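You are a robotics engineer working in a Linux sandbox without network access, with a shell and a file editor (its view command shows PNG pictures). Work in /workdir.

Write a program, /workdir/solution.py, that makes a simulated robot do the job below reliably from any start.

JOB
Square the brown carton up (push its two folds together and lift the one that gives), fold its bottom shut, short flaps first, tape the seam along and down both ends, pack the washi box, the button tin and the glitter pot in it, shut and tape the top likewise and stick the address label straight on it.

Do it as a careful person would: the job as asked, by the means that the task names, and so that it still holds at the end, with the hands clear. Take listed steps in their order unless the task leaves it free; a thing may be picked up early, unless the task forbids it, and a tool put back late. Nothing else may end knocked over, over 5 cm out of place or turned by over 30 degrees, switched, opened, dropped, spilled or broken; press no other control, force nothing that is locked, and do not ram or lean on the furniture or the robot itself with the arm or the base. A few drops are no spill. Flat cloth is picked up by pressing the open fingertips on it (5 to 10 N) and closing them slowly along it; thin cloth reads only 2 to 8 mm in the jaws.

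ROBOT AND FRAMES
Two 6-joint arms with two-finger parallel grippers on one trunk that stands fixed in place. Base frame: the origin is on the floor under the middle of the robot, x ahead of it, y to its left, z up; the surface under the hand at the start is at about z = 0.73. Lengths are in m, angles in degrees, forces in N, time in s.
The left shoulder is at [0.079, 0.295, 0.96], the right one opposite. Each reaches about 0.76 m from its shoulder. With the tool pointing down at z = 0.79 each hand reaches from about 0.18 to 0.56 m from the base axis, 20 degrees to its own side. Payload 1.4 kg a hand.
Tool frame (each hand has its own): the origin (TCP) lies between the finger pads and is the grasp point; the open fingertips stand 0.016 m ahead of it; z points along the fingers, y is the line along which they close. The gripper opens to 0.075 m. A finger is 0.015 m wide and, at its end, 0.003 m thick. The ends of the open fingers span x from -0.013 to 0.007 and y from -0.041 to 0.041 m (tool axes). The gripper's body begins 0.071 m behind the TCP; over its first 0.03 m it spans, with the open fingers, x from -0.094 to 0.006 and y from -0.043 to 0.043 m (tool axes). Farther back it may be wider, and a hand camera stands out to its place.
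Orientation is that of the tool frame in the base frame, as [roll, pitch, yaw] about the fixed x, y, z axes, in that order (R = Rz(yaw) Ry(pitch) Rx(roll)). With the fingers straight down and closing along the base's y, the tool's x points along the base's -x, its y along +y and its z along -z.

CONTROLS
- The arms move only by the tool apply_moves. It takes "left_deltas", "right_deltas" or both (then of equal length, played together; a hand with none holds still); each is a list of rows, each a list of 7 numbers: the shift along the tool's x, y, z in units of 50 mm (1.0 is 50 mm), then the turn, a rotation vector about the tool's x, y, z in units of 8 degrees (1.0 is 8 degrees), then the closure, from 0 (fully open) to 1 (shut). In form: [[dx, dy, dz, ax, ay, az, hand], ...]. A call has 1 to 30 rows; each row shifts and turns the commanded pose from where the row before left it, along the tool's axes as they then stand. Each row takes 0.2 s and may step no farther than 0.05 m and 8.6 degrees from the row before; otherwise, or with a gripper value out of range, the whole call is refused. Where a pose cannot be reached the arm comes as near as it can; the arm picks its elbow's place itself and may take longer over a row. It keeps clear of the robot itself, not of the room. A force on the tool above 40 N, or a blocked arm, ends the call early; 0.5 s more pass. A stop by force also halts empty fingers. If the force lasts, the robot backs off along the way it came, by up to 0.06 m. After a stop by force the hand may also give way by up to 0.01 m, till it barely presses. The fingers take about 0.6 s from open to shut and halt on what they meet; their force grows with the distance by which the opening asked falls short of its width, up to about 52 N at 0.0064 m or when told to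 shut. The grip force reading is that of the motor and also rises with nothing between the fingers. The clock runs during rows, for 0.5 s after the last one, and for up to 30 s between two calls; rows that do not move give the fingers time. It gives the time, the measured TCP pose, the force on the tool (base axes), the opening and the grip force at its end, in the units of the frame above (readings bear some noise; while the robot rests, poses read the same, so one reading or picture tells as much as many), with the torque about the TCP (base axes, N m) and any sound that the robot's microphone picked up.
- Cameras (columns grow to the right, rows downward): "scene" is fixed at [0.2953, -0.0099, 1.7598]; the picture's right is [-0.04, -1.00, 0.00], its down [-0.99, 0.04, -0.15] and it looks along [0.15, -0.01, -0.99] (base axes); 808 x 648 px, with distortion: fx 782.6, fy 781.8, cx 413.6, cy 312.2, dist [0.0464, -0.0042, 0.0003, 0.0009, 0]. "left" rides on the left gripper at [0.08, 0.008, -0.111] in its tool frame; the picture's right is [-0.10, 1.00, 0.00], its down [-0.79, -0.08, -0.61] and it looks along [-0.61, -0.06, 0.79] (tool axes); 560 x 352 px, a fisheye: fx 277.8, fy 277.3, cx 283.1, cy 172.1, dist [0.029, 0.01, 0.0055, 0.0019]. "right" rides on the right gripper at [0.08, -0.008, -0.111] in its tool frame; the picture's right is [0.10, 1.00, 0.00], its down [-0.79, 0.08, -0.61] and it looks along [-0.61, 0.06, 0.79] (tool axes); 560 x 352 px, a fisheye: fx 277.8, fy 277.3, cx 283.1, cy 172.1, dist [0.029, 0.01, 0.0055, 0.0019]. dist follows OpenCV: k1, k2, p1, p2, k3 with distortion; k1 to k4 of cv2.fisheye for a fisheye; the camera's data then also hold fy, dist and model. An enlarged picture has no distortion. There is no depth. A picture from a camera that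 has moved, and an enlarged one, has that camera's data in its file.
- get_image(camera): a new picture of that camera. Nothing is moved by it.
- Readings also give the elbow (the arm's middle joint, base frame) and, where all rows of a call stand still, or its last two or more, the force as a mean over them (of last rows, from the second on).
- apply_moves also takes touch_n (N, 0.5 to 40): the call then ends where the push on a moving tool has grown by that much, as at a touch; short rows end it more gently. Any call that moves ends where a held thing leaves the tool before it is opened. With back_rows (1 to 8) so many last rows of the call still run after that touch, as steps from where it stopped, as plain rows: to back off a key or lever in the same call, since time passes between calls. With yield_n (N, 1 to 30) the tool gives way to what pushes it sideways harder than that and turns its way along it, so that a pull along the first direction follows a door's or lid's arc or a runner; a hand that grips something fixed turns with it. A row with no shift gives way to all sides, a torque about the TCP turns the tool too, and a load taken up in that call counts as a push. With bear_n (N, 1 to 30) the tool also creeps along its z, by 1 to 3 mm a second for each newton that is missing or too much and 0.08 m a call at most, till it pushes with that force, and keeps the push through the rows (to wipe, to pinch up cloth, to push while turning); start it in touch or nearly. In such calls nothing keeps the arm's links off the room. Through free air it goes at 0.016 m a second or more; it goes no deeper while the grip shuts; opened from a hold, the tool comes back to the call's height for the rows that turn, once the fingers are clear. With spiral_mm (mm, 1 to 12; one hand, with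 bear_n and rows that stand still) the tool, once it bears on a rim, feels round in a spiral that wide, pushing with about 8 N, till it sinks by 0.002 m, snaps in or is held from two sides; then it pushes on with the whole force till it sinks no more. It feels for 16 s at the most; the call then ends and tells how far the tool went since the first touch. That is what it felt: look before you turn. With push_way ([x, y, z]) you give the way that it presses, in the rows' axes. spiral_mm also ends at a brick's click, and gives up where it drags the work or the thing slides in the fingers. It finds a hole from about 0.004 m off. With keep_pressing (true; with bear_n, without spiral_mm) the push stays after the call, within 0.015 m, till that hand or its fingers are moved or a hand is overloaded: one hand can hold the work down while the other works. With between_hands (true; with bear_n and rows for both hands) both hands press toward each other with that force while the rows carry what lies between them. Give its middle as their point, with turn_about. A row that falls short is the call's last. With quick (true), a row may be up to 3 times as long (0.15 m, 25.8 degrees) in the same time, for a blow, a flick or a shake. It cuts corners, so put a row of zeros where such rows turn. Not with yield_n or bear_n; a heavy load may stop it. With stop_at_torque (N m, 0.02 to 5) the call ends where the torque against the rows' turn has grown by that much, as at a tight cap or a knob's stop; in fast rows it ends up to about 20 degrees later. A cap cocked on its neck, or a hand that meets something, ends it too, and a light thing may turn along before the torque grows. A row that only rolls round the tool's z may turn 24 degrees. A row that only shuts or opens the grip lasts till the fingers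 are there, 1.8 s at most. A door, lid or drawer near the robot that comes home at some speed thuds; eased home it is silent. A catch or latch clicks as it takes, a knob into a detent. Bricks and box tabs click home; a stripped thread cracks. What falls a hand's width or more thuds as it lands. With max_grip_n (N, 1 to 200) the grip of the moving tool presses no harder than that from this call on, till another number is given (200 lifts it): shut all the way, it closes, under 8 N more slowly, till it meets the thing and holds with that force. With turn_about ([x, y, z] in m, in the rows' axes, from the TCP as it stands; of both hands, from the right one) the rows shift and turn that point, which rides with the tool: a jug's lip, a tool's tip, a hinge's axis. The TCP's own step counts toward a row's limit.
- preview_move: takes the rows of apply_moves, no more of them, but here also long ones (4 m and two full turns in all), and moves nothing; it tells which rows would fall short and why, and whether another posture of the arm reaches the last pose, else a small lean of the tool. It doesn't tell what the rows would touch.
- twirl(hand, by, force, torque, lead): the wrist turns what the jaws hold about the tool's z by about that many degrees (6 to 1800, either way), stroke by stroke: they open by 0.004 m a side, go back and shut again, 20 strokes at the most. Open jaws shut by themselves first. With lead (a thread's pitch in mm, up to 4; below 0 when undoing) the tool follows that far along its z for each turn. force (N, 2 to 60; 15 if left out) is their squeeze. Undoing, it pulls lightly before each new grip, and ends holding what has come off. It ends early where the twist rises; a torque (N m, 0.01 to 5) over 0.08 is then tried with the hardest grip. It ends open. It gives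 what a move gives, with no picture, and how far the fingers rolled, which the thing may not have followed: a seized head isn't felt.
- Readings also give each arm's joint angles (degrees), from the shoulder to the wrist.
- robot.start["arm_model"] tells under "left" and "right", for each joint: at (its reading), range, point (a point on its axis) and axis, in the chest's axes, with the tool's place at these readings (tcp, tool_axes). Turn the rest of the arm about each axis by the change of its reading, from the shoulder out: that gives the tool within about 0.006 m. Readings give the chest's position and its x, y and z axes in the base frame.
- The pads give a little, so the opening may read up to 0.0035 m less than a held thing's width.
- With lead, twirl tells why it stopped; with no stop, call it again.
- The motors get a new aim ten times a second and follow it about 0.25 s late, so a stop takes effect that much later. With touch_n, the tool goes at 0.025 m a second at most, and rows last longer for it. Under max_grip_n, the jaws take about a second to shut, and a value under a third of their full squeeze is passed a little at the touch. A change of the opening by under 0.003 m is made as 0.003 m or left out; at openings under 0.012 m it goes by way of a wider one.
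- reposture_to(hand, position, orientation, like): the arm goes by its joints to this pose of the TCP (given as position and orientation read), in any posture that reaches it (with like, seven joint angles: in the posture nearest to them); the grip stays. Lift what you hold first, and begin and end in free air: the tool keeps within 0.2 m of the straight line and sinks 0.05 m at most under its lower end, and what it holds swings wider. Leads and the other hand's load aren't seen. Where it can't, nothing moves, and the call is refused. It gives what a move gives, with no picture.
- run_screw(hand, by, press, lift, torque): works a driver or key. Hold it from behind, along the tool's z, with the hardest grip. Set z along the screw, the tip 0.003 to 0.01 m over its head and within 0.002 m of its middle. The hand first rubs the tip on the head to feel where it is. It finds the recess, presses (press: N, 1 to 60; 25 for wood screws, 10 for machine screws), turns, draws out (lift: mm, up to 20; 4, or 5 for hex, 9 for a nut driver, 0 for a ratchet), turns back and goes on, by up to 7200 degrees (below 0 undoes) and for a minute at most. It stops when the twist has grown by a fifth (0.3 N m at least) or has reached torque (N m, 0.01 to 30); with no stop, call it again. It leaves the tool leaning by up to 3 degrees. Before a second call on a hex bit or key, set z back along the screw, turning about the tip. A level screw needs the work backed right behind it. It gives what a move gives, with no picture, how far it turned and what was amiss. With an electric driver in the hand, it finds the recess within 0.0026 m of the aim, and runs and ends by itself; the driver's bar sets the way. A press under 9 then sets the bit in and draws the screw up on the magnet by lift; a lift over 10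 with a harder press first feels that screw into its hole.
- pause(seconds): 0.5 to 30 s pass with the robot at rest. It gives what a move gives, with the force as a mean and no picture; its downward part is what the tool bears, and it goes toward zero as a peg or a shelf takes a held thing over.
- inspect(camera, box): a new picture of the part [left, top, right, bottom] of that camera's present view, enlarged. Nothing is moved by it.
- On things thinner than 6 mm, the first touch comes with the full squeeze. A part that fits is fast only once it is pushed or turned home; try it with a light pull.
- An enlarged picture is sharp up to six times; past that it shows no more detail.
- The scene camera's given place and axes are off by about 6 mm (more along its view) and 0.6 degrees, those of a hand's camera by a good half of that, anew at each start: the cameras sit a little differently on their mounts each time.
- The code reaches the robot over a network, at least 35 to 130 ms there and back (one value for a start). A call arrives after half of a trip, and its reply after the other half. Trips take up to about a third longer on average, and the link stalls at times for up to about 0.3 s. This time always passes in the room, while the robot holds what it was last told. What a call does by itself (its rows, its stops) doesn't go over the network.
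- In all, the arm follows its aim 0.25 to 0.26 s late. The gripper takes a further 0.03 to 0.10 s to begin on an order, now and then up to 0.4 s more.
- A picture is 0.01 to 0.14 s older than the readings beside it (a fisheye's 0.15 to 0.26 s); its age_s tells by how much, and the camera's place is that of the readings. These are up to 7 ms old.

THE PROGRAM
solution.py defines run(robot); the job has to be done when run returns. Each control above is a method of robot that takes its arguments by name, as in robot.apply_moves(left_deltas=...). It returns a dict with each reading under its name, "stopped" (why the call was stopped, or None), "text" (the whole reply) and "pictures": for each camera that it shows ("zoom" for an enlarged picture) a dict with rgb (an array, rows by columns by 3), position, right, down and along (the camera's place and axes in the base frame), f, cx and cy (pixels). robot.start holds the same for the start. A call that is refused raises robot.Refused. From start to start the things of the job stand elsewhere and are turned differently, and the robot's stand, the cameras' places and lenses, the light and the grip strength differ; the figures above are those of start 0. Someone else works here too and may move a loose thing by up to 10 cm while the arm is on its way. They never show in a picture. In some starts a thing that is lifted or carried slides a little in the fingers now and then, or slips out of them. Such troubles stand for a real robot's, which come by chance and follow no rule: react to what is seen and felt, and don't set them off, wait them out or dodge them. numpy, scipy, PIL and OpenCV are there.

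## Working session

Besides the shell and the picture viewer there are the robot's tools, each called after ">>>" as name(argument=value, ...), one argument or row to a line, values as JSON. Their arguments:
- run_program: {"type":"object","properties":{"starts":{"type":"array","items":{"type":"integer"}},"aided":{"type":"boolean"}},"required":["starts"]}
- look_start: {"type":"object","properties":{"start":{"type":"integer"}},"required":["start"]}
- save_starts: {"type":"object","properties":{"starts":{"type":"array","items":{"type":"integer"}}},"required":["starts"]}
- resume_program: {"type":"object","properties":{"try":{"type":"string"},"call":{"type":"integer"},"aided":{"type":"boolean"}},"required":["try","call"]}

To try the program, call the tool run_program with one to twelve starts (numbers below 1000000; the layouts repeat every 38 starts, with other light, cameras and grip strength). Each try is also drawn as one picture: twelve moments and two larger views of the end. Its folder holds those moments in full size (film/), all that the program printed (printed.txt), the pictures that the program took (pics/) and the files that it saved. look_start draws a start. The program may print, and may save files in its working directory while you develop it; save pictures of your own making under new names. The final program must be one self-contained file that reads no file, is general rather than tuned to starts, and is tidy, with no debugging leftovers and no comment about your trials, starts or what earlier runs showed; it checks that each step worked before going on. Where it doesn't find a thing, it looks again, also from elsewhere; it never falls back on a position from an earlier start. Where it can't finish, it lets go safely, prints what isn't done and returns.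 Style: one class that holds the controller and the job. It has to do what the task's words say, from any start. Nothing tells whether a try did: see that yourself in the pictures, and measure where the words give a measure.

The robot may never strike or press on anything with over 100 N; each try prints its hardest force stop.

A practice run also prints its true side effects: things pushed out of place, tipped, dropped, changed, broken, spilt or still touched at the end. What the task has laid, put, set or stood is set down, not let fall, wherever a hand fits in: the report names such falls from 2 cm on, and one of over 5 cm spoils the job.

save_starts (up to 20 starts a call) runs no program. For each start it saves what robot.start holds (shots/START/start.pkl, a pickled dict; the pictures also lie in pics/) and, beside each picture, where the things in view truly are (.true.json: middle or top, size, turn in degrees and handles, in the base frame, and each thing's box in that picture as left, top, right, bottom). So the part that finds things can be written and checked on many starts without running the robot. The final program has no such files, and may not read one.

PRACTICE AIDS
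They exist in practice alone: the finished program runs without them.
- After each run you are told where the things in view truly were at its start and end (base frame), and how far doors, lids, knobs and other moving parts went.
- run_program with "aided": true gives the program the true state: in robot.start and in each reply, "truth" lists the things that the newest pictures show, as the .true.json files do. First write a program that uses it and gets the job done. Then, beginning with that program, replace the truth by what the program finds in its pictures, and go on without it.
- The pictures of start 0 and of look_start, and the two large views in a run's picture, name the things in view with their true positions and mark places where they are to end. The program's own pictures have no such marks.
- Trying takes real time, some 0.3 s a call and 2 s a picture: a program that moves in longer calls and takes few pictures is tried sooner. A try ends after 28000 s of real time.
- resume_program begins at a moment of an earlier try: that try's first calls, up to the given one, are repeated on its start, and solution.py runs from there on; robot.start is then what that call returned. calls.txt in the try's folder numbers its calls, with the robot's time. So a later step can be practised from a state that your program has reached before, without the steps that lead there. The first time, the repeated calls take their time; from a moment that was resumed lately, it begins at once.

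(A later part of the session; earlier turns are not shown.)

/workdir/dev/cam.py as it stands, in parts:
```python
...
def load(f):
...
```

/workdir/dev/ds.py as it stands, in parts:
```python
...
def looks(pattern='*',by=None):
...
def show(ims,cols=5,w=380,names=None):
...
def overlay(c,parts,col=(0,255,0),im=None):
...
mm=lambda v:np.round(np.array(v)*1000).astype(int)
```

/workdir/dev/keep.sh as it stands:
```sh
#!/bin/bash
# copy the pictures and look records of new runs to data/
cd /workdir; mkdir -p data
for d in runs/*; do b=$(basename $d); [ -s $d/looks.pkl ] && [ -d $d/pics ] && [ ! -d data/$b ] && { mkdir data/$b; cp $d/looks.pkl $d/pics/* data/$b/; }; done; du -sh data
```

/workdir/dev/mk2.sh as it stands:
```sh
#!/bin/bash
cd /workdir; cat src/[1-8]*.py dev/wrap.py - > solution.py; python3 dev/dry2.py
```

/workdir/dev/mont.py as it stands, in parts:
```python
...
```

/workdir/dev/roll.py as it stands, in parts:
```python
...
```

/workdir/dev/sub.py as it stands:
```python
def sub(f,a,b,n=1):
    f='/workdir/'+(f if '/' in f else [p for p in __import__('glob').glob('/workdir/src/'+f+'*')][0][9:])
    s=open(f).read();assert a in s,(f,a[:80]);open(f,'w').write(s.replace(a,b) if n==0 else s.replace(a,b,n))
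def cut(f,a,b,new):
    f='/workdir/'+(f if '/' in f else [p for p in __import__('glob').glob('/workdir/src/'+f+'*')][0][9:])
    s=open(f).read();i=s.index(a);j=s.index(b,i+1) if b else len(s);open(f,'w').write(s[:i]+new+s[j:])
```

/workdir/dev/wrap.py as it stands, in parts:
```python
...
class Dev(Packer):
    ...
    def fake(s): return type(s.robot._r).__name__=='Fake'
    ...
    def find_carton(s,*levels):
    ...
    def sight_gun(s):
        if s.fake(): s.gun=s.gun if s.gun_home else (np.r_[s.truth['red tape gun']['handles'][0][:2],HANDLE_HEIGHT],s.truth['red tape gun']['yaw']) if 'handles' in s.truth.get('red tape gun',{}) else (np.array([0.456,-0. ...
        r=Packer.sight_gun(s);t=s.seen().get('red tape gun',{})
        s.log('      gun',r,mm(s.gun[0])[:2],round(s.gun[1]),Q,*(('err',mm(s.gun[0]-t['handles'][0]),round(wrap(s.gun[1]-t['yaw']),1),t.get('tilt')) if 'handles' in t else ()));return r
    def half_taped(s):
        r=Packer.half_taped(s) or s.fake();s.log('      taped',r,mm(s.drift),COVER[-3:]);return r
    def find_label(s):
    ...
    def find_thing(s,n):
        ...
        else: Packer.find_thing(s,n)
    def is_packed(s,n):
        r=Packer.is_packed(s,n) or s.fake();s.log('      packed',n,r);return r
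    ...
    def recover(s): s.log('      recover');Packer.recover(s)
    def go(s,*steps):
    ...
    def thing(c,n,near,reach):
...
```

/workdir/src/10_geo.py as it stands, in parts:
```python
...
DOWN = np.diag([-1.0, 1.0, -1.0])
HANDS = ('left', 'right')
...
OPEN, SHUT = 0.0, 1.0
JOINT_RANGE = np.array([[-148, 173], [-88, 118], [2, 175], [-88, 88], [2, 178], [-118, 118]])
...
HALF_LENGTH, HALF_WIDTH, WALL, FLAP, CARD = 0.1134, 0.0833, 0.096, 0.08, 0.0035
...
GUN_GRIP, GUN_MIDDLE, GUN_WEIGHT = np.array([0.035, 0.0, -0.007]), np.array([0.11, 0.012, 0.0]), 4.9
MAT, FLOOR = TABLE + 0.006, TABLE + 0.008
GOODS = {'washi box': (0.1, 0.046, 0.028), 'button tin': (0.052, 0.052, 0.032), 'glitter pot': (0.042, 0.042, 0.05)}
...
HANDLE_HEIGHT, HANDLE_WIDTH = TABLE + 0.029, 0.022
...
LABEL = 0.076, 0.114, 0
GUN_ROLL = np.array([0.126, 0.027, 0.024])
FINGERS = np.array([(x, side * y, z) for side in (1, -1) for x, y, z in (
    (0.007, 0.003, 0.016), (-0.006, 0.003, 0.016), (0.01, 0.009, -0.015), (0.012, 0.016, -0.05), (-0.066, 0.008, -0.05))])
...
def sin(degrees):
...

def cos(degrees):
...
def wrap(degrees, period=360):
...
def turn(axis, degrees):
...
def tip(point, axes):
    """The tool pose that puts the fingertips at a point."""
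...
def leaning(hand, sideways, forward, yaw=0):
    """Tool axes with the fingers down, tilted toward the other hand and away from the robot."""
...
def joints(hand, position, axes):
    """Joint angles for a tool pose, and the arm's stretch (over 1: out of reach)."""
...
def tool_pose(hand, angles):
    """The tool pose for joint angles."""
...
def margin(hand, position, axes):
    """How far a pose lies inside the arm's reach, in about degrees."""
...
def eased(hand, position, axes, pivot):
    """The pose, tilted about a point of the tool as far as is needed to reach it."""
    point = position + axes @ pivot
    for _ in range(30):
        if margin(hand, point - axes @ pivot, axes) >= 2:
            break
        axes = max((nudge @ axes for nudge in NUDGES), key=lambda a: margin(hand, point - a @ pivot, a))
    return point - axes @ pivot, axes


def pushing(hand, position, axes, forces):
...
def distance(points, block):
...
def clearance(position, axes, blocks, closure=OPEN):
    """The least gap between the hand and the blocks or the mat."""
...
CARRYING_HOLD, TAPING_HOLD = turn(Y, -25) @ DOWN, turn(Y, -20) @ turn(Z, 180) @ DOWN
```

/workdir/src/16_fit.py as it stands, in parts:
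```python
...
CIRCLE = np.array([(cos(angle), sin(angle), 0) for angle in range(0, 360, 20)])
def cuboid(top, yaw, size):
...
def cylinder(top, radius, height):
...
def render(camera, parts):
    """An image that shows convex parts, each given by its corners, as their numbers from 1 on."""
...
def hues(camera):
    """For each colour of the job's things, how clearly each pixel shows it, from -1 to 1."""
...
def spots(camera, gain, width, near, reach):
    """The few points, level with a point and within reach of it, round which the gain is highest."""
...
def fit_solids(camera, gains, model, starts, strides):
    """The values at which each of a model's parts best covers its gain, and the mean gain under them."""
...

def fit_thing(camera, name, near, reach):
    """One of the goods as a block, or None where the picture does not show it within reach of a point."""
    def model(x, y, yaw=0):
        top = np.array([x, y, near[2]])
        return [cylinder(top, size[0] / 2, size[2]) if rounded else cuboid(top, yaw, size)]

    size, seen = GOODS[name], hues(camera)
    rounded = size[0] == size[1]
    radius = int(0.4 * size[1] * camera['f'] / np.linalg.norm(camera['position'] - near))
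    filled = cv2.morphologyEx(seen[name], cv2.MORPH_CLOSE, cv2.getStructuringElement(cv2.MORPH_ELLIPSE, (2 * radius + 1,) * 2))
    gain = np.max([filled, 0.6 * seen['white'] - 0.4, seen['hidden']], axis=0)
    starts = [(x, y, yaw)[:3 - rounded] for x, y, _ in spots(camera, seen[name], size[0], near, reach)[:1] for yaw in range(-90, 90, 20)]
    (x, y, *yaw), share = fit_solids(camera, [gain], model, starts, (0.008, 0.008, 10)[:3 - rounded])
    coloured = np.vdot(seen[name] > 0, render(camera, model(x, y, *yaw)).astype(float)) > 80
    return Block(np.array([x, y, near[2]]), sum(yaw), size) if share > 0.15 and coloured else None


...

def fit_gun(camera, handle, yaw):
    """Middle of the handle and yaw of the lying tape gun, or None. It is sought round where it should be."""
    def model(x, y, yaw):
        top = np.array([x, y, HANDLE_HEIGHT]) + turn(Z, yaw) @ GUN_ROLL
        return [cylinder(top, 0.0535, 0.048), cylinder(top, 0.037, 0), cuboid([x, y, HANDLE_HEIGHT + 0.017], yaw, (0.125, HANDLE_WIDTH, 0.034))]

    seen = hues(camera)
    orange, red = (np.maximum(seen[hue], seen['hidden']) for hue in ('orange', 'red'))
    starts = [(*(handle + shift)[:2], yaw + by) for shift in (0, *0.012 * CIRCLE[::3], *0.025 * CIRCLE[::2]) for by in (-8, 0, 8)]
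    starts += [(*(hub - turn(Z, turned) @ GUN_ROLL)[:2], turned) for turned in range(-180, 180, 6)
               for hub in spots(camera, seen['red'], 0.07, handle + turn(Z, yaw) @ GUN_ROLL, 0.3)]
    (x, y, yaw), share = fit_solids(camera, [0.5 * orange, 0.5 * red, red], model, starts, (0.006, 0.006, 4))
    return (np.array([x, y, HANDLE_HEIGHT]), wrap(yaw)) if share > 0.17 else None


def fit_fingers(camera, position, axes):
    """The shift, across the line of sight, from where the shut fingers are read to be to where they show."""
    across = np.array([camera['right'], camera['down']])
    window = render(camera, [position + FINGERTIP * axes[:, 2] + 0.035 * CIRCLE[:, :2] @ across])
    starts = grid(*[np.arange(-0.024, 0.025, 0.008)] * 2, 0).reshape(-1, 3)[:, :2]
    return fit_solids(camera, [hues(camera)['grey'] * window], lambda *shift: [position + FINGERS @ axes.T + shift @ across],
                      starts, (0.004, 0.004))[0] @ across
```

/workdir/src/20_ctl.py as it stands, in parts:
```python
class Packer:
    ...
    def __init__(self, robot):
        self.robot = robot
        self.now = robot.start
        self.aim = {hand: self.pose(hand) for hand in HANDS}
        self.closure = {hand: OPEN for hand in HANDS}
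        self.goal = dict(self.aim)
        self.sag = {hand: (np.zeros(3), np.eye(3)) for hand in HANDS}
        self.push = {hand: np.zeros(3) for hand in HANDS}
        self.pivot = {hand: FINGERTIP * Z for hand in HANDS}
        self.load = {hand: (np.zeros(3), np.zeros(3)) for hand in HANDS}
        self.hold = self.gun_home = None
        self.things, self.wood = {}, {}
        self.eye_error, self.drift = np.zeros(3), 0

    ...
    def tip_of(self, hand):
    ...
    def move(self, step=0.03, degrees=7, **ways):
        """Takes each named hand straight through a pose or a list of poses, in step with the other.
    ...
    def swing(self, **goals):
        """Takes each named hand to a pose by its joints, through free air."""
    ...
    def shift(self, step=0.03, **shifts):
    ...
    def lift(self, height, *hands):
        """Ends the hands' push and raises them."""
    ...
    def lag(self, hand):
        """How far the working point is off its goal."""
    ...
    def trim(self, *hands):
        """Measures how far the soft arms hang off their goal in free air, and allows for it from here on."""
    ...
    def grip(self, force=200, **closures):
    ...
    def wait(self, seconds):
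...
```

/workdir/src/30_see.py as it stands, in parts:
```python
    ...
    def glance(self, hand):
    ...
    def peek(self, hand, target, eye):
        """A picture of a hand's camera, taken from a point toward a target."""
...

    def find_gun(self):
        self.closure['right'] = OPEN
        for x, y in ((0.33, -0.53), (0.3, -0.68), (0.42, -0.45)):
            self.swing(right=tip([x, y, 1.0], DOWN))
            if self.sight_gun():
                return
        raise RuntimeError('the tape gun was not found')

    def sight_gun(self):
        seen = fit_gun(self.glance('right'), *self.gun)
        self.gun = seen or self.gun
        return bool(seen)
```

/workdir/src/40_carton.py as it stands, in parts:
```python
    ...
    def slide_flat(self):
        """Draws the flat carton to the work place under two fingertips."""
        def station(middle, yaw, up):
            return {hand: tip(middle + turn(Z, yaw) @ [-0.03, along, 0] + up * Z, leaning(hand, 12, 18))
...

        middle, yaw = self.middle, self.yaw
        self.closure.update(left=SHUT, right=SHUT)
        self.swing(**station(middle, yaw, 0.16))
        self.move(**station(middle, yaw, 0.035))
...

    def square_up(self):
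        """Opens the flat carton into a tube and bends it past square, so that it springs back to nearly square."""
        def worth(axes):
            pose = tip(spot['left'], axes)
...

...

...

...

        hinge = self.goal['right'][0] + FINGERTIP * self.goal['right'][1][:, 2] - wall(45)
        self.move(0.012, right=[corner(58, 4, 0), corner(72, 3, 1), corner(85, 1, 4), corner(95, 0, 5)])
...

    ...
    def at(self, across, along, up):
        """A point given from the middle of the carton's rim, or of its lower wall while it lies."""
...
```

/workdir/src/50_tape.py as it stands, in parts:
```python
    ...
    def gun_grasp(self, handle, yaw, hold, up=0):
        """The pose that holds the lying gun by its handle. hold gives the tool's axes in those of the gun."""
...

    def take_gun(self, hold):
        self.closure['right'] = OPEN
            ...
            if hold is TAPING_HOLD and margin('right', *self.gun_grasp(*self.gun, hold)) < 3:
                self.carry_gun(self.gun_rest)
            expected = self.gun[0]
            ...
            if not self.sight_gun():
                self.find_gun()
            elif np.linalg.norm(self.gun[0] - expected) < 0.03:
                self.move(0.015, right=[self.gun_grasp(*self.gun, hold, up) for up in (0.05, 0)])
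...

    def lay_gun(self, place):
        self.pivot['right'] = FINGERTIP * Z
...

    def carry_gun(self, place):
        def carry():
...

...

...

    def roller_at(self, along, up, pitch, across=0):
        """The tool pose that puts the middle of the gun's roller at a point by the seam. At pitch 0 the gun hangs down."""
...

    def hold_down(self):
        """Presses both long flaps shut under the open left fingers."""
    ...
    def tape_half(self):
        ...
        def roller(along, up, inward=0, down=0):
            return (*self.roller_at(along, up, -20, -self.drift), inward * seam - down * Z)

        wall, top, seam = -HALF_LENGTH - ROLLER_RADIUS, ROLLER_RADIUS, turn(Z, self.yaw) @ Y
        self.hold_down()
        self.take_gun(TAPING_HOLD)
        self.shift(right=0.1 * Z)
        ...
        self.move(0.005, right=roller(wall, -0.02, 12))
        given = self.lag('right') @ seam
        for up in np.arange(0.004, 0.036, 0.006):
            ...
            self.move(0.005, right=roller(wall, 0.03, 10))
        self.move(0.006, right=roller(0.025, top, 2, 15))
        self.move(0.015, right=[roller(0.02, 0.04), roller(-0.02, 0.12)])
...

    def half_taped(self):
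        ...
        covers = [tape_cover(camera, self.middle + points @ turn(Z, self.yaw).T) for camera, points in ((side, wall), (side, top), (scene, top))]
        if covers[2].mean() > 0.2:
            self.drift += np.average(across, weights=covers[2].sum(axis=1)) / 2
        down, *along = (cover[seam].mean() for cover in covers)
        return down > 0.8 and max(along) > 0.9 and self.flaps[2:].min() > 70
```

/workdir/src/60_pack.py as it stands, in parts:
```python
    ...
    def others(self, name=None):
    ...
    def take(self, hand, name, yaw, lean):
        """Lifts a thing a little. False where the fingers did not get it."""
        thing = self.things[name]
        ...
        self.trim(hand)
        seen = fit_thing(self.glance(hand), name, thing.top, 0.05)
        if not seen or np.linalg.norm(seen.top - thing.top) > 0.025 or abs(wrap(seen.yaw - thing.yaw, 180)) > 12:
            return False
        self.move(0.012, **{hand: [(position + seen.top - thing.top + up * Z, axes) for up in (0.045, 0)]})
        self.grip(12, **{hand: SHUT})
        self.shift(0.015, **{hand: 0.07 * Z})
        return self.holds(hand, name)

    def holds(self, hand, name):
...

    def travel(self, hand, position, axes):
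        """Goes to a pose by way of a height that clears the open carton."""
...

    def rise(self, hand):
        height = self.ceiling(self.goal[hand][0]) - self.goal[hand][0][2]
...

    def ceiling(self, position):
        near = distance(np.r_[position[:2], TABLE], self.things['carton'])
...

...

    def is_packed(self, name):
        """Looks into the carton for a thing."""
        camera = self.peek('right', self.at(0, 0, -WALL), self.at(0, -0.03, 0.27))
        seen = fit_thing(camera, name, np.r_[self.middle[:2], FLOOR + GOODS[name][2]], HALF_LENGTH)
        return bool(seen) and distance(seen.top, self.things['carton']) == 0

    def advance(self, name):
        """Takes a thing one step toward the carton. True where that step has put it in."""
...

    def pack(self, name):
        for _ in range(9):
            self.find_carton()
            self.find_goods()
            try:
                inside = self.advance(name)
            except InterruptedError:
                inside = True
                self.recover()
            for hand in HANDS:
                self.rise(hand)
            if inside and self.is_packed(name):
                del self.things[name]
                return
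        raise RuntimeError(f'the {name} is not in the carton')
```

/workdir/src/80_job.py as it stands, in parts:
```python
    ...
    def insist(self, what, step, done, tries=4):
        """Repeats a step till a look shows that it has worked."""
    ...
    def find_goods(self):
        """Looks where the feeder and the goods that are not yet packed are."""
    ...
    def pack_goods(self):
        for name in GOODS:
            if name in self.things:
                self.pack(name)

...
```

View /workdir/tmp/m.png

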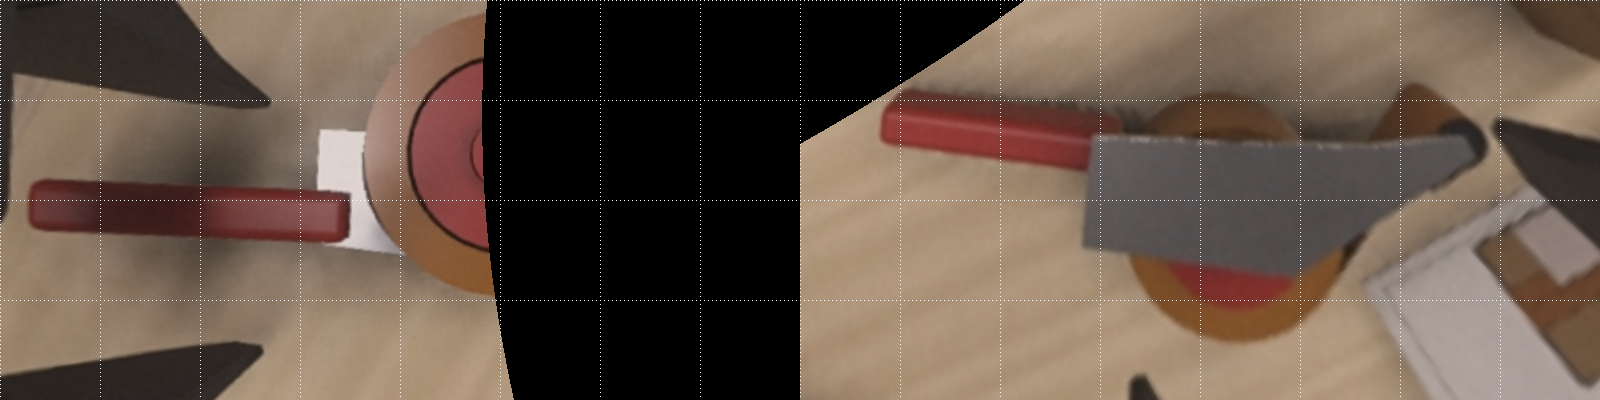

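```bash
cd /workdir && export OMP_NUM_THREADS=1; cp src_ctx9/15_vis.py src/; python3 - <<'E'
exec(open('/workdir/dev/sub.py').read())
sub('10','''    return point - axes @ pivot, axes

''','''    position = point - axes @ pivot
    if margin(hand, position, axes) > 0:
        return position, axes
    return tool_pose(hand, np.clip(joints(hand, position, axes)[0], JOINT_RANGE[:, 0] + [2, 2, 22, 2, 2, 2], JOINT_RANGE[:, 1] - 2))

''')
sub('10','as far as is needed to reach it."""','as far as is needed to reach it, or else one near it."""')
sub('10','''FINGERS =''','''GUN_PLATE = np.array([(x, y, -0.027) for x, y in ((0.048, -0.015), (0.048, 0.04), (0.155, 0.044), (0.241, -0.027), (0.232, -0.037))])
FINGERS =''')
cut('16','def fit_gun','def fit_fingers','''def fit_gun(camera, handle, yaw):
    """Middle of the handle and yaw of the lying tape gun and whether its plate is on top, or None."""
    def fit(side):
        def model(x, y, yaw):
            middle, axes = np.array([x, y, HANDLE_HEIGHT]), turn(Z, yaw) * [1, side, side]
            top = middle + axes @ GUN_ROLL + 0.024 * Z
            return [cylinder(top, 0.0535, 0.048), cylinder(top, 0.037, 0),
                    cuboid(middle + (0.013 + 0.004 * side) * Z, yaw, (0.125, HANDLE_WIDTH, 0.034)), middle + GUN_PLATE @ axes.T][:3 + (side < 0)]

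        starts = [(*(handle + shift)[:2], yaw + by) for shift in (0, *0.012 * CIRCLE[::3], *0.025 * CIRCLE[::2]) for by in (-8, 0, 8)]
        starts += [(*(spot - turn(Z, turned) @ GUN_ROLL * (side > 0))[:2], turned) for turned in range(-180, 180, 6)
                   for spot in spots(camera, seen['red'], 0.045 + 0.025 * side, handle, 0.35)]
        values, share = fit_solids(camera, gains, model, starts, (0.006, 0.006, 4))
        return share * np.count_nonzero(render(camera, model(*values))), share, *values, side < 0

    seen = hues(camera)
    orange, red = (np.maximum(seen[hue], seen['hidden']) for hue in ('orange', 'red'))
    gains = [0.5 * orange, 0.5 * red, red, 0.3 * seen['grey'] - 0.1]
    _, share, x, y, yaw, flipped = max(fit(1), fit(-1))
    return ((np.array([x, y, HANDLE_HEIGHT]), wrap(yaw)), flipped) if share > 0.15 else None


''')
sub('10','GUN_ROLL = np.array([0.126, 0.027, 0.024])','GUN_ROLL = np.array([0.126, 0.027, 0.0])')
sub('16',"0.6 * seen['white'] - 0.4, seen","0.45 * seen['white'] - 0.55, seen")
sub('16','''    starts = [(x, y, yaw)[:3 - rounded] for x, y, _ in spots(camera, seen[name], size[0], near, reach)[:1] for yaw in range(-90, 90, 20)]
''','''    spot = spots(camera, filled, size[0], near - size[2] / 2 * Z, reach)[0]
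    starts = [(*spot[:2], yaw)[:3 - rounded] for yaw in range(-90, 90, 15)]
''')
sub('16','def fit_thing(camera, name, near, reach):','def fit_thing(camera, name, near, reach, least=0.3):')
sub('16','share > 0.15 and coloured','share > least and coloured')
cut('30','    def find_gun',None,'''    def find_gun(self):
        """Looks for the tape gun where it should be, then all over the right of the table."""
        self.closure['right'] = OPEN
        for pose in (self.gun_grasp(*self.gun, self.best_hold(self.gun), 0.13),
                     *(tip([x, y, 1.0], DOWN) for x, y in ((0.33, -0.53), (0.42, -0.45), (0.3, -0.68), (0.2, -0.45)))):
            self.travel('right', *pose)
            if self.sight_gun():
                return
        raise RuntimeError('the tape gun was not found')

    def sight_gun(self):
        seen = fit_gun(self.glance('right'), *self.gun)
        if seen:
            self.gun, self.flipped = seen
        return bool(seen)
''')
cut('50','    def take_gun','    def lay_gun','''    def best_hold(self, *places):
        """A hold with which the right hand reaches the gun at each of these places."""
        def worth(hold):
            poses = [self.gun_grasp(*place, hold, up) for place in places for up in (0, 0.08)]
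            return min(min(margin('right', *pose), 500 * clearance(*pose, self.others()), 8) for pose in poses)

        return max((turn(Y, -lean) @ turn(Z, roll) @ DOWN for roll in (0, 180) for lean in (25, 10, 35, -5, -20)), key=worth)

    def gun_lies_at(self, place):
        return np.linalg.norm(self.gun[0] - place[0]) < 0.03 and abs(wrap(self.gun[1] - place[1])) < 12

    def grip_gun(self, hold, back=0, force=200):
        """Closes the fingers on the gun's handle, so far back from the usual spot."""
        def grasp(up):
            return self.gun_grasp(self.gun[0] - back * turn(Z, self.gun[1]) @ X, self.gun[1], hold, up)

        expected, flipped = self.gun, self.flipped
        self.closure['right'] = OPEN
        self.travel('right', *grasp(0.08))
        self.trim('right')
        if not (self.sight_gun() and self.gun_lies_at(expected) and self.flipped == flipped):
            raise InterruptedError('the tape gun is not where it was')
        self.gun_home = self.gun_home or self.gun
        self.move(0.015, right=[grasp(0.05), grasp(0)])
        self.grip(force, right=SHUT)
        if abs(self.now['right_opening'] - HANDLE_WIDTH) > 0.006:
            self.grip(right=OPEN)
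            raise InterruptedError('the fingers missed the handle of the tape gun')

    def take_gun(self, hold):
        self.grip_gun(hold)
        self.hold, self.load['right'] = hold, (hold.T @ (GUN_MIDDLE - GUN_GRIP), GUN_WEIGHT * Z)
        self.shift(0.015, right=0.075 * Z)

''')
cut('50','    def carry_gun','    def roller_at','''    def turn_gun_over(self):
        """Lifts the gun loosely by the end of its handle till it hangs, and lowers it onto its other side."""
        def propped(nose, angle, up=0):
            handle, yaw = self.gun_rest
            return self.gun_grasp(handle + (nose - 0.27 * cos(angle)) * turn(Z, yaw) @ X, yaw, other, 0.25 * sin(angle) + up)

        hold = self.best_hold(self.gun)
        other = CARRYING_HOLD if hold[0, 0] > 0 else TAPING_HOLD
        self.grip_gun(hold, 0.065, 15)
        position, axes = self.goal['right']
        inward = (np.array([0.06, -0.3, 0]) - position) * [1, 1, 0]
        self.move(0.012, right=(position + 0.29 * Z + inward * max(1 - 0.4 / np.linalg.norm(inward), 0), axes))
        self.swing(right=propped(0.05, 90, 0.04))
        self.wait(2)
        self.move(0.01, right=[propped(*stage) for stage in ((0.05, 90), (0.05, 70), (0.05, 50), (0.07, 35), (0.14, 15), (0.205, 0))])
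        self.grip(right=OPEN)
        self.gun = self.gun_rest
        self.lift(0.12, 'right')

    def bring_gun(self, place):
        """Sees to it that the gun lies at a place, the right way up."""
        def carry():
            if self.flipped:
                return self.turn_gun_over()
            self.take_gun(self.best_hold(self.gun, place))
            self.lay_gun(place)

        def there():
            self.find_gun()
            return self.gun_lies_at(place) and not self.flipped

        if not there():
            self.insist('moving the tape gun', carry, there, 6)

''')
sub('50','''        self.hold_down()
''','''        self.bring_gun(self.gun_rest)
        self.hold_down()
''')
cut('50','        given = self.lag','        self.move(0.006, right=roller(0.025','''        wall += self.lag('right') @ seam - 0.009
        self.move(0.005, right=roller(wall, -0.014, 6))
        for up in np.arange(-0.006, 0.025, 0.005):
            self.move(0.005, right=roller(wall, up, 4))
            if self.lag('right') @ seam > 0.014:
                break
        self.move(0.005, right=roller(wall + 0.012, up, 3, 6))
        self.move(0.005, right=roller(wall + 0.024, top - 0.004, 3, 12))
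''')
sub('50','roller(0.025, top, 2, 15))','roller(0.025, top - 0.004, 3, 12))')
sub('50','-20, -self.drift), inward','-20, -0.004), inward')
cut('50','        if covers[2].mean()','        down, *along','')
sub('20','self.eye_error, self.drift = np.zeros(3), 0','self.eye_error = np.zeros(3)')
sub('dev/wrap.py','mm(s.drift),','')
sub('dev/wrap.py',"if s.fake(): s.gun=s.gun if","if s.fake(): s.flipped=False;s.gun=s.gun if")
sub('dev/wrap.py',"'      gun',r,","'      gun',r,'FLIPPED'*int(r and s.flipped),")
sub('80','''        self.find_gun()
        self.carry_gun(self.gun_rest)''','''        self.bring_gun(self.gun_rest)''')
sub('80','self.carry_gun','self.bring_gun')
# squaring
cut('40','        def worth(axes):','        self.closure.update(left=SHUT, right=SHUT)\n        self.swing(**{hand: tip(spot','''        def room(lean, aside=0):
            return clearance(*tip(spot['left'] - aside * along, leaning('left', lean, 8, yaw)), self.others('carton'), SHUT) > 0.02

        yaw, along = self.yaw, turn(Z, self.yaw) @ Y
        spot = {'left': self.at(0, 0.126, 0), 'right': self.at(0, -0.287, 0)}
        lean = next((lean for lean in (32, 24, 16, 8) if room(lean)), 0)
        aside = next((aside for aside in np.arange(0, 0.1, 0.01) if room(32, aside)), 0.1)
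        axes = {'left': leaning('left', lean, 8, yaw), 'right': leaning('right', 20, 0, yaw)}
''')
sub('40','''        hinge = self.goal['right'][0]''','''        if aside:
            axes['left'] = leaning('left', 32, 8, yaw)
            self.move(0.006, 3, left=tip(self.tip_of('left') - aside * along + 0.002 * Z, axes['left']),
                      right=(self.goal['right'][0] - aside * along, self.goal['right'][1]))
        hinge = self.goal['right'][0]''')
# packing
sub('60','''        seen = fit_thing(self.glance(hand), name, thing.top, 0.05)
        if not seen or np.linalg.norm(seen.top - thing.top) > 0.025 or abs(wrap(seen.yaw - thing.yaw, 180)) > 12:
            return False
''','''        seen = fit_thing(self.glance(hand), name, thing.top, 0.12)
        if not seen:
            raise InterruptedError(f'the {name} is not where it was')
        if np.linalg.norm(seen.top - thing.top) > 0.025 or abs(wrap(seen.yaw - thing.yaw, 180)) > 12:
            self.things[name] = seen
            return False
''')
sub('60','"""Lifts a thing a little. False where the fingers did not get it."""','"""Lifts a thing a little. False where it turns out to lie elsewhere."""')
cut('60','''        return self.holds(hand, name)''','    def travel','''        if abs(self.now[hand + '_opening'] - GOODS[name][1]) > 0.008:
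            self.shift(0.015, **{hand: -0.07 * Z})
            self.grip(**{hand: OPEN})
            raise InterruptedError(f'the fingers missed the {name}')
        return True

''')
cut('60','    def is_packed','    def advance','''    def is_packed(self, name):
        """Looks into the carton for a thing."""
        camera = self.peek('right', self.at(0, 0, -WALL), self.at(0, -0.03, 0.27))
        seen = fit_thing(camera, name, np.r_[self.middle[:2], FLOOR + GOODS[name][2]], HALF_LENGTH, -0.4)
        return bool(seen) and distance(seen.top, self.things['carton']) == 0

''')
cut('60','    def pack(self',None,'''    def pack(self, name):
        for _ in range(10):
            try:
                self.find_carton()
                if not self.advance(name):
                    self.rise(*HANDS)
                    continue
            except InterruptedError:
                self.recover()
            if not self.is_packed(name):
                self.find_thing(name)
                if distance(self.things[name].top, self.things['carton']) > 0:
                    continue
            del self.things[name]
            return
        raise RuntimeError(f'the {name} is not in the carton')
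''')
cut('60','    def rise','    def ceiling','''    def rise(self, *hands):
        for hand in hands:
            height = self.ceiling(self.goal[hand][0]) - self.goal[hand][0][2]
            if height > 0:
                self.lift(height, hand)

''')
sub('80','''            if name in self.things:
                self.pack(name)''','''            self.find_goods()
            self.pack(name)''')
E
cat > tmp/a.py <<'E'
exec(open('/workdir/dev/ds.py').read())
for d in looks('081_start5','sight_gun'):
    if d['n']<190: continue
    t0=time.time();g=fit_gun(d['camera'],*d['gun']);t=d['all']['red tape gun'];print(d['n'],g and (mm(g[0][0]-t['handles'][0]),round(wrap(g[0][1]-t['yaw'])),g[1]),round(time.time()-t0,1))
n=0
for d in looks('081_start1*','sight_gun'):
    g=fit_gun(d['camera'],*d['gun']);t=d['all']['red tape gun'];n+=1
    if not g or g[1] or np.linalg.norm(g[0][0]-t['handles'][0])>0.015: print(d['name'],g,t['handles'])
print(n)
E
python3 tmp/a.py; cat > tmp/main.py <<'E'
def run(robot):
    b=Dev(robot,'081_start5',205);b.flipped=False
    b.go('find_carton',lambda:b.insist('taping',b.tape_half,b.half_taped,2))
E
dev/mk2.sh < tmp/main.py
```

```text
195 (array([ 8, -1,  0]), -3, False) 1.5
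215 (array([ 108, -228,    8]), -4, True) 1.3
217 (array([ 131, -270,    8]), -19, True) 1.4
219 (array([ 168, -224,    8]), -128, True) 1.4
221 (array([ 108, -289,    8]), -84, True) 1.4
081/13:20 ((array([ 0.327, -0.528,  0.759]), np.float64(-7.52747426860455)), False) [[0.339, -0.542, 0.759]]
081/13:35 ((array([ 0.331, -0.639,  0.759]), np.float64(24.56039590437217)), False) [[0.326, -0.657, 0.759]]
081/13:170 ((array([ 0.332, -0.648,  0.759]), np.float64(22.91419475319117)), False) [[0.322, -0.66, 0.759]]
081/13:231 ((array([ 0.327, -0.649,  0.759]), np.float64(22.748786388004334)), False) [[0.317, -0.66, 0.759]]
081/13:273 ((array([ 0.324, -0.649,  0.759]), np.float64(23.09629902773537)), False) [[0.315, -0.661, 0.759]]
15
eased call 37 right 12 [  -7.   32.   43.  105.   74. -109.] 0.967
dry ok 40 calls 86 s
```

```bash
cd /workdir && export OMP_NUM_THREADS=1; cat > tmp/a.py <<'E'
exec(open('/workdir/dev/ds.py').read())
f0=fit_solids
def fit_solids(*a):
    global Q,G,P;r=f0(*a);Q=round(float(r[1]),2);G=a[1];P=a[2](*r[0]);return r
ims=[];names=[]
for d in looks('081_start5','sight_gun'):
    if d['n']<200: continue
    g=fit_gun(d['camera'],*d['gun']);ims+=[overlay(d['camera'],P),np.uint8(127+127*np.dstack([G[2],2*G[0],2.5*G[3]]))];names+=[str(Q),'']
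show(ims,4,400,names)
E
python3 tmp/a.py
```

```text
(no output)
```

View /workdir/tmp/m.png

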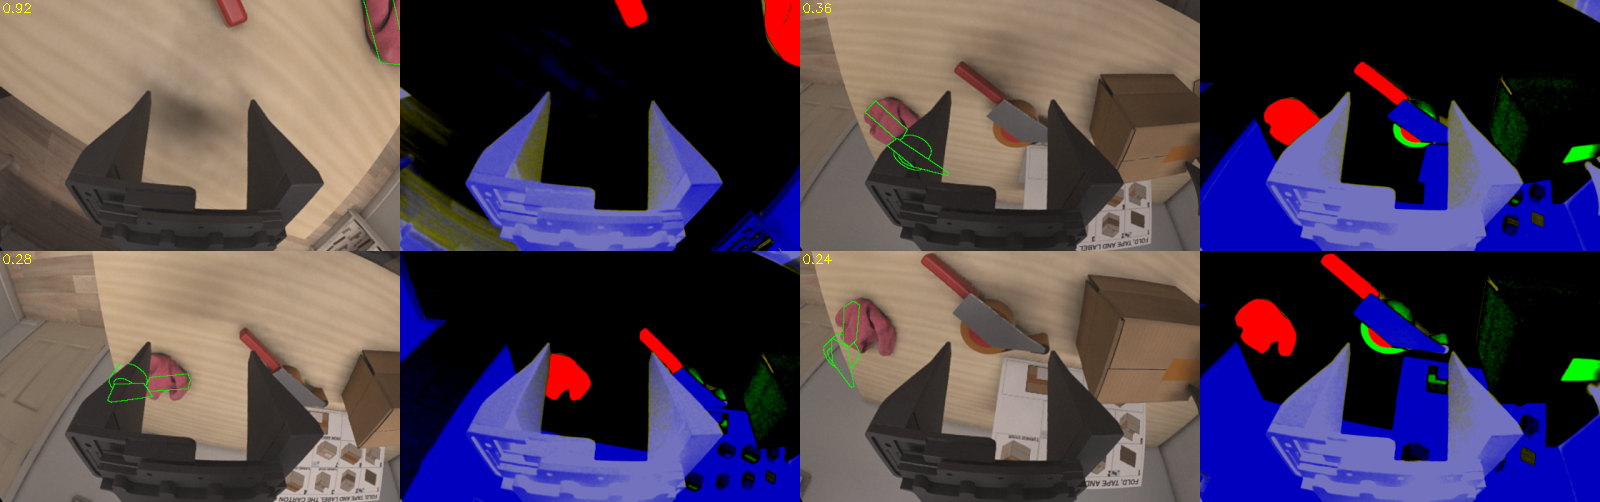

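```bash
cd /workdir && export OMP_NUM_THREADS=1; python3 - <<'E'
exec(open('/workdir/dev/sub.py').read())
cut('16','def fit_gun','def fit_fingers','''def gun_parts(x, y, yaw, side):
    """The table round the gun's handle, the roll, its hub, the handle and, where side is -1, the plate on top."""
    middle, axes = np.array([x, y, HANDLE_HEIGHT]), turn(Z, yaw) * [1, side, side]
    roll, handle = middle + axes @ GUN_ROLL + 0.024 * Z, middle + (0.013 + 0.004 * side) * Z
    return [cuboid(handle, yaw, (0.17, 0.07, 0.034)), cylinder(roll, 0.0535, 0.048), cylinder(roll, 0.037, 0),
            cuboid(handle, yaw, (0.125, HANDLE_WIDTH, 0.034)), middle + GUN_PLATE @ axes.T][:4 + (side < 0)]


def fit_gun(camera, handle, yaw):
    """Middle of the handle and yaw of the lying tape gun and whether it is the wrong way up, or None."""
    def fit(side):
        starts = [(*(handle + shift)[:2], yaw + by) for shift in (0, *0.012 * CIRCLE[::3], *0.025 * CIRCLE[::2]) for by in (-8, 0, 8)]
        starts += [(*(spot - turn(Z, turned) @ GUN_ROLL * (side > 0))[:2], turned) for turned in range(-180, 180, 6)
                   for spot in spots(camera, seen['red'], 0.07, handle, 0.35)]
        values, share = fit_solids(camera, gains, lambda *trial: gun_parts(*trial, side), starts, (0.006, 0.006, 4))
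        image = render(camera, gun_parts(*values, side))
        shown = min(np.count_nonzero((image == number) & (gains[number - 1] > 0)) for number in (2, 4)) > 100
        return shown * share * np.count_nonzero(image), *values, side < 0

    seen = hues(camera)
    orange, red = (np.maximum(seen[hue], seen['hidden']) for hue in ('orange', 'red'))
    gains = [-0.7 * np.maximum(red, 0), 0.5 * orange, 0.5 * red, red, 0.3 * seen['grey'] - 0.1]
    score, x, y, yaw, flipped = max(fit(1), fit(-1))
    return ((np.array([x, y, HANDLE_HEIGHT]), wrap(yaw)), flipped) if score > 700 else None


''')
E
cat > tmp/a.py <<'E'
exec(open('/workdir/dev/ds.py').read())
for d in looks('081_start5','sight_gun'):
    if d['n']<190: continue
    t0=time.time();g=fit_gun(d['camera'],*d['gun']);t=d['all']['red tape gun'];print(d['n'],g and (mm(g[0][0]-t['handles'][0]),round(wrap(g[0][1]-t['yaw'])),g[1]),round(time.time()-t0,1))
n=0
for d in looks('081_start[012]*','sight_gun'):
    if d['n']>150: continue
    g=fit_gun(d['camera'],*d['gun']);t=d['all']['red tape gun'];n+=1
    if not g or g[1] or np.linalg.norm(g[0][0]-t['handles'][0])>0.022: print(d['name'],g,t['handles'])
print(n)
E
python3 tmp/a.py; dev/mk2.sh < tmp/main.py
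```

```text
195 (array([ 8, -1,  0]), -3, False) 1.6
215 None 1.6
217 (array([-7,  3,  8]), -3, True) 1.6
219 None 1.6
221 (array([-19,   9,   8]), -5, True) 1.6
19
eased call 37 right 12 [  -7.   32.   43.  105.   74. -109.] 0.967
dry ok 40 calls 86 s
```

>>> resume_program(
  try="081_start5",
  call=205,
  aided=true,
)

```text
start 5: the program ran to its end; ended at 674 s after 112 calls; force stops 0; side effects: none; picture: runs/083_start5/film.png
truly, at the start (base frame, m): brown carton middle [0.417, -0.164, 0.732], turned -106.0 degrees; washi box middle [0.311, 0.07, 0.75], turned -56.0 degrees; brown carton inside top [0.377, -0.153, 0.813], turned -106.0 degrees; button tin middle [0.353, 0.157, 0.752], turned -43.0 degrees; glitter pot middle [0.406, 0.084, 0.761], turned -53.0 degrees; address label middle [0.473, 0.19, 0.811], turned -53.0 degrees; brown carton left bottom flap middle [0.343, -0.112, 0.738], turned to 0.0 degrees (shut 90.0, open 0.0); brown carton front bottom flap middle [0.332, -0.14, 0.732], turned to 0.0 degrees (shut 90.0, open 0.0); brown carton left wall middle [0.425, -0.135, 0.738], turned to 2.0 degrees (shut 90.0, open 0.0); card mat middle [0.416, 0.147, 0.733], turned -53.0 degrees; brown carton left top flap middle [0.507, -0.158, 0.738], turned to 0.0 degrees (shut 90.0, open 0.0); brown carton back bottom flap middle [0.288, -0.294, 0.741], turned to 0.0 degrees (shut 90.0, open 0.0); brown carton back wall middle [0.374, -0.318, 0.741], turned to 178.0 degrees (shut 90.0, open 0.0); brown carton front top flap middle [0.503, -0.188, 0.732], turned to 0.0 degrees (shut 90.0, open 0.0); label feeder middle [0.494, 0.206, 0.773], turned -53.0 degrees; brown carton back top flap middle [0.459, -0.342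, 0.741], turned to 0.0 degrees (shut 90.0, open 0.0)
truly, at the end (base frame, m): brown carton middle [0.529, -0.168, 0.859], turned 105.0 degrees; washi box middle [0.311, 0.07, 0.75], turned -56.0 degrees; brown carton inside top [0.45, -0.189, 0.901], turned 105.0 degrees; button tin middle [0.353, 0.157, 0.752], turned -43.0 degrees; glitter pot middle [0.406, 0.084, 0.761], turned -53.0 degrees; address label middle [0.473, 0.19, 0.811], turned -53.0 degrees; label feeder middle [0.494, 0.206, 0.773], turned -53.0 degrees; card mat middle [0.416, 0.147, 0.733], turned -53.0 degrees; brown carton right wall middle [0.421, -0.081, 0.859], turned to 89.5 degrees (shut 90.0, open 0.0)
truly, parts that move: brown carton left bottom flap turns from 90 (shut) to 0 (open) degrees: 0 at the start, 0 to 119.9 on the way, 90 at the end; brown carton front bottom flap turns from 90 (shut) to 0 (open) degrees: 0 at the start, -0.1 to 90.3 on the way, 90.3 at the end; brown carton left wall turns from 90 (shut) to 0 (open) degrees: 2 at the start, 2 to 135 on the way, 89.5 at the end; brown carton left top flap turns from 90 (shut) to 0 (open) degrees: 0 at the start, 0 to 1.3 on the way, 1.3 at the end; brown carton back bottom flap turns from 90 (shut) to 0 (open) degrees: 0 at the start, -18.8 to 90.3 on the way, 90.3 at the end; brown carton back wall turns from 90 (shut) to 0 (open) degrees: 178 at the start, 45 to 178 on the way, 90.5 at the end; brown carton front top flap turns from 90 (shut) to 0 (open) degrees: 0 at the start, -9.2 to 11.7 on the way, 1.2 at the end; brown carton back top flap turns from 90 (shut) to 0 (open) degrees: 0 at the start, -5.3 to 10.7 on the way, -1 at the end
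STOP taping did not work
```

```bash
cd /workdir && export OMP_NUM_THREADS=1; dev/sm 083 '^ gun|turn_gun|grip_gun:gr|taped|stopped|recover|out of' 120; python3 dev/roll.py '083*' 206-400 | head -30; python3 dev/mont.py 083 'film/*' 6 300
```

```text
 gun True FLIPPED [471 -578] 54 0.21 err [14 -3 8] -3.3 176
 gun True FLIPPED [461 -575] 55 0.2 err [7 -1 8] -2.3 175
217 454 grip_gun:gr r [444 -593 735] e [-3 0 -2] [1 0 0] F [-3 4 4] o 22 m 21 
218 460 turn_gun_:mo r [377 -540 1019] e [-2 1 -8] [1 2 0] F [3 -5 -2] o 22 m 4 
219 466 turn_gun_:sw r [376 -613 1021] e [-7 1 -6] [-1 2 2] F [1 -2 -1] o 22 m 3 
221 476 turn_gun_:mo r [199 -699 884] e [-79 -39 147] [-1 0 -1] F [0 0 1] o 22 m 15 
222 480 turn_gun_:mo r [279 -654 750] e [1 6 13] [2 -2 0] F [-6 -1 17] o 22 m 35 
223 481 turn_gun_:gr r [275 -658 739] e [-2 2 2] [0 0 0] F [-1 0 2] o 75 m 35 
224 483 turn_gun_:li r [277 -662 853] e [0 -2 -4] [-1 0 0] F [0 0 -2] o 75 m 28 
 gun True [289 -647] 25 0.15 err [10 1 0] -1.9 0
 gun True [286 -648] 24 0.17 err [7 0 0] -3.5 0
239 513 grip_gun:gr r [323 -634 737] e [0 -3 0] [0 0 0] F [-2 6 2] o 22 m 27 
 taped False [0.5, 0.09, 0.02]
 gun True [298 -650] 24 0.25 err [8 -1 0] -2.8 0
 gun True [297 -650] 23 0.17 err [7 -1 0] -3.8 0
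284 606 grip_gun:gr r [333 -633 737] e [-1 2 0] [0 0 0] F [-1 2 4] o 22 m 25 
 taped False [0.58, 0.04, 0.02]
 recover
242 read [ -10 -185   48] true [ -18 -197   48] phi -20 / -23 side -2 
243 read [ -16 -151  -63] true [ -23 -161  -59] phi -20 / -22 side -3 
244 read [  -3 -161  -62] true [ -11 -171  -58] phi -18 / -20 side -1 
245 read [   2 -112  -55] true [  -5 -129  -52] phi -19 / -22 side 0 
246 read [   3 -112  -13] true [  -5 -129  -12] phi -19 / -22 side 0 
247 read [   4 -114   -8] true [  -4 -130   -7] phi -18 / -21 side 0 
248 read [   2 -114   -1] true [  -6 -127    1] phi -18 / -21 side 0 
249 read [   2 -107    6] true [  -6 -121    9] phi -20 / -22 side 0 
250 read [ -3 -99  12] true [ -11 -111   15] phi -22 / -24 side -1 
251 read [ -5 -88  10] true [ -14 -100   13] phi -21 / -24 side -2 
252 read [ -3 -86   9] true [-12 -94  15] phi -21 / -22 side -2 
253 read [-1 28  7] true [-9 18 14] phi -18 / -20 side -1 
254 read [  8 -25 124] true [ -4 -35 129] phi -17 / -19 side 0 
255 read [   8 -197  104] true [  -3 -208  107] phi -17 / -19 side 0 
256 read [   6 -194  104] true [  -6 -205  108] phi -17 / -19 side -1 
287 read [ -11 -187   48] true [ -18 -196   50] phi -21 / -23 side -2 
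288 read [ -15 -149  -61] true [ -23 -159  -60] phi -20 / -22 side -3 
289 read [  -3 -161  -61] true [ -10 -170  -58] phi -18 / -20 side -1 
290 read [   1 -111  -55] true [  -4 -129  -55] phi -19 / -22 side 0 
291 read [   2 -110  -13] true [  -4 -127  -13] phi -19 / -22 side 1 
292 read [   1 -113   -8] true [  -6 -127   -7] phi -19 / -21 side 1 
293 read [   0 -114   -3] true [  -6 -127   -2] phi -19 / -21 side 1 
294 read [   0 -106    8] true [  -7 -117    9] phi -21 / -23 side 0 
295 read [  -1 -103   11] true [  -7 -115   12] phi -21 / -23 side 0 
296 read [ -5 -90  12] true [ -11 -101   14] phi -21 / -23 side -1 
297 read [ -4 -86  10] true [-10 -94  15] phi -21 / -22 side -1 
298 read [-1 28  9] true [-7 19 14] phi -19 / -21 side 0 
299 read [  7 -29 123] true [  1 -37 127] phi -17 / -19 side 1 
300 read [   7 -200  102] true [   4 -209   99] phi -17 / -19 side 3 
301 read [   4 -196  102] true [   4 -206  100] phi -18 / -20 side 3 
/workdir/runs/083_start5 12 (1800, 374)
```

```bash
cd /workdir && export OMP_NUM_THREADS=1; dev/keep.sh; dev/sm 083 '^2(4[4-9]|5[0-3]) .* r ' 120; dev/sm 081_start5 '^1(3[7-9]|4[0-6]) .* r ' 120;python3 dev/roll.py 081_start5 135-146; cat > tmp/a.py <<'E'
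exec(open('/workdir/dev/ds.py').read())
L=list(looks('083*'));L=[d for d in L if d['n']>260][:4]
show([d['camera']['rgb'] for d in L],4,450,[d['name'] for d in L])
E
python3 tmp/a.py
```

```text
331M	data
244 524 tape_half:tr r [467 -344 849] e [1 0 0] [0 0 0] F [-4 2 -4] o 22 m 36 
245 526 tape_half:mo r [459 -296 856] e [2 15 7] [2 -1 2] F [4 -12 -4] o 22 m 29 
246 529 tape_half:mo r [460 -296 898] e [3 15 7] [2 -1 2] F [4 -7 -8] o 22 m 29 
247 531 tape_half:mo r [462 -297 903] e [6 9 6] [1 -1 1] F [4 -5 -5] o 22 m 35 
248 532 tape_half:mo r [460 -298 910] e [4 8 5] [1 -1 1] F [2 -2 -6] o 22 m 37 
249 533 tape_half:mo r [459 -291 917] e [3 15 7] [3 0 1] F [0 -1 -6] o 22 m 37 
250 534 tape_half:mo r [452 -285 923] e [-4 21 8] [4 1 1] F [-1 0 -6] o 22 m 37 
251 535 tape_half:mo r [447 -275 921] e [-6 20 6] [4 1 2] F [1 -2 2] o 22 m 41 
252 536 tape_half:mo r [448 -272 920] e [-2 11 1] [2 1 1] F [2 -3 7] o 22 m 44 
253 541 tape_half:mo r [422 -162 918] e [2 3 -1] [0 0 1] F [1 -2 7] o 22 m 53 
137 277 take_gun:sh r [344 -648 807] e [4 -8 -5] [-1 -1 0] F [1 -1 -7] o 22 m 24 
138 278 tape_half:sh r [344 -647 909] e [4 -7 -3] [-2 -1 0] F [2 -1 -5] o 22 m 22 
139 283 tape_half:sw r [453 -364 963] e [-7 7 2] [2 2 -1] F [3 -4 -1] o 22 m 30 
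140 285 tape_half:mo r [439 -331 854] e [-11 7 5] [1 2 1] F [0 -1 -2] o 22 m 33 
141 286 tape_half:tr r [452 -338 849] e [2 0 0] [0 -1 0] F [0 -1 -2] o 22 m 34 
142 289 tape_half:mo r [435 -282 855] e [-4 22 6] [4 0 3] F [5 -10 -4] o 22 m 27 
143 291 tape_half:mo r [437 -282 895] e [-3 23 4] [3 -1 3] F [2 -8 -7] o 22 m 27 heard:rip, rip
144 293 tape_half:mo r [413 -249 937] e [-27 55 22] [11 4 4] F [0 0 -5] o 22 m 29 heard:rip
145 296 tape_half:mo r [421 -255 918] e [-7 12 -5] [2 2 0] F [0 0 6] o 22 m 47 
146 301 tape_half:mo r [412 -174 915] e [15 -13 -8] [-3 -3 0] F [1 -2 9] o 22 m 51 heard:rip, rip
139 read [  -5 -186   52] true [ -11 -198   54] phi -20 / -22 side -1 
140 read [  -9 -151  -57] true [ -14 -161  -55] phi -19 / -22 side -1 
141 read [   2 -161  -62] true [  -4 -172  -60] phi -17 / -20 side 0 
142 read [   2 -103  -56] true [  -3 -120  -54] phi -20 / -23 side 0 
143 read [   4 -103  -16] true [   1 -120  -16] phi -20 / -23 side 1 rip, rip
144 read [-10 -65  26] true [-13 -80  25] phi -28 / -31 side -2 rip
145 read [ -3 -73   7] true [ -9 -78  13] phi -21 / -23 side -1 
146 read [11  8  4] true [ 3 -1 13] phi -14 / -16 side 0 rip, rip
```

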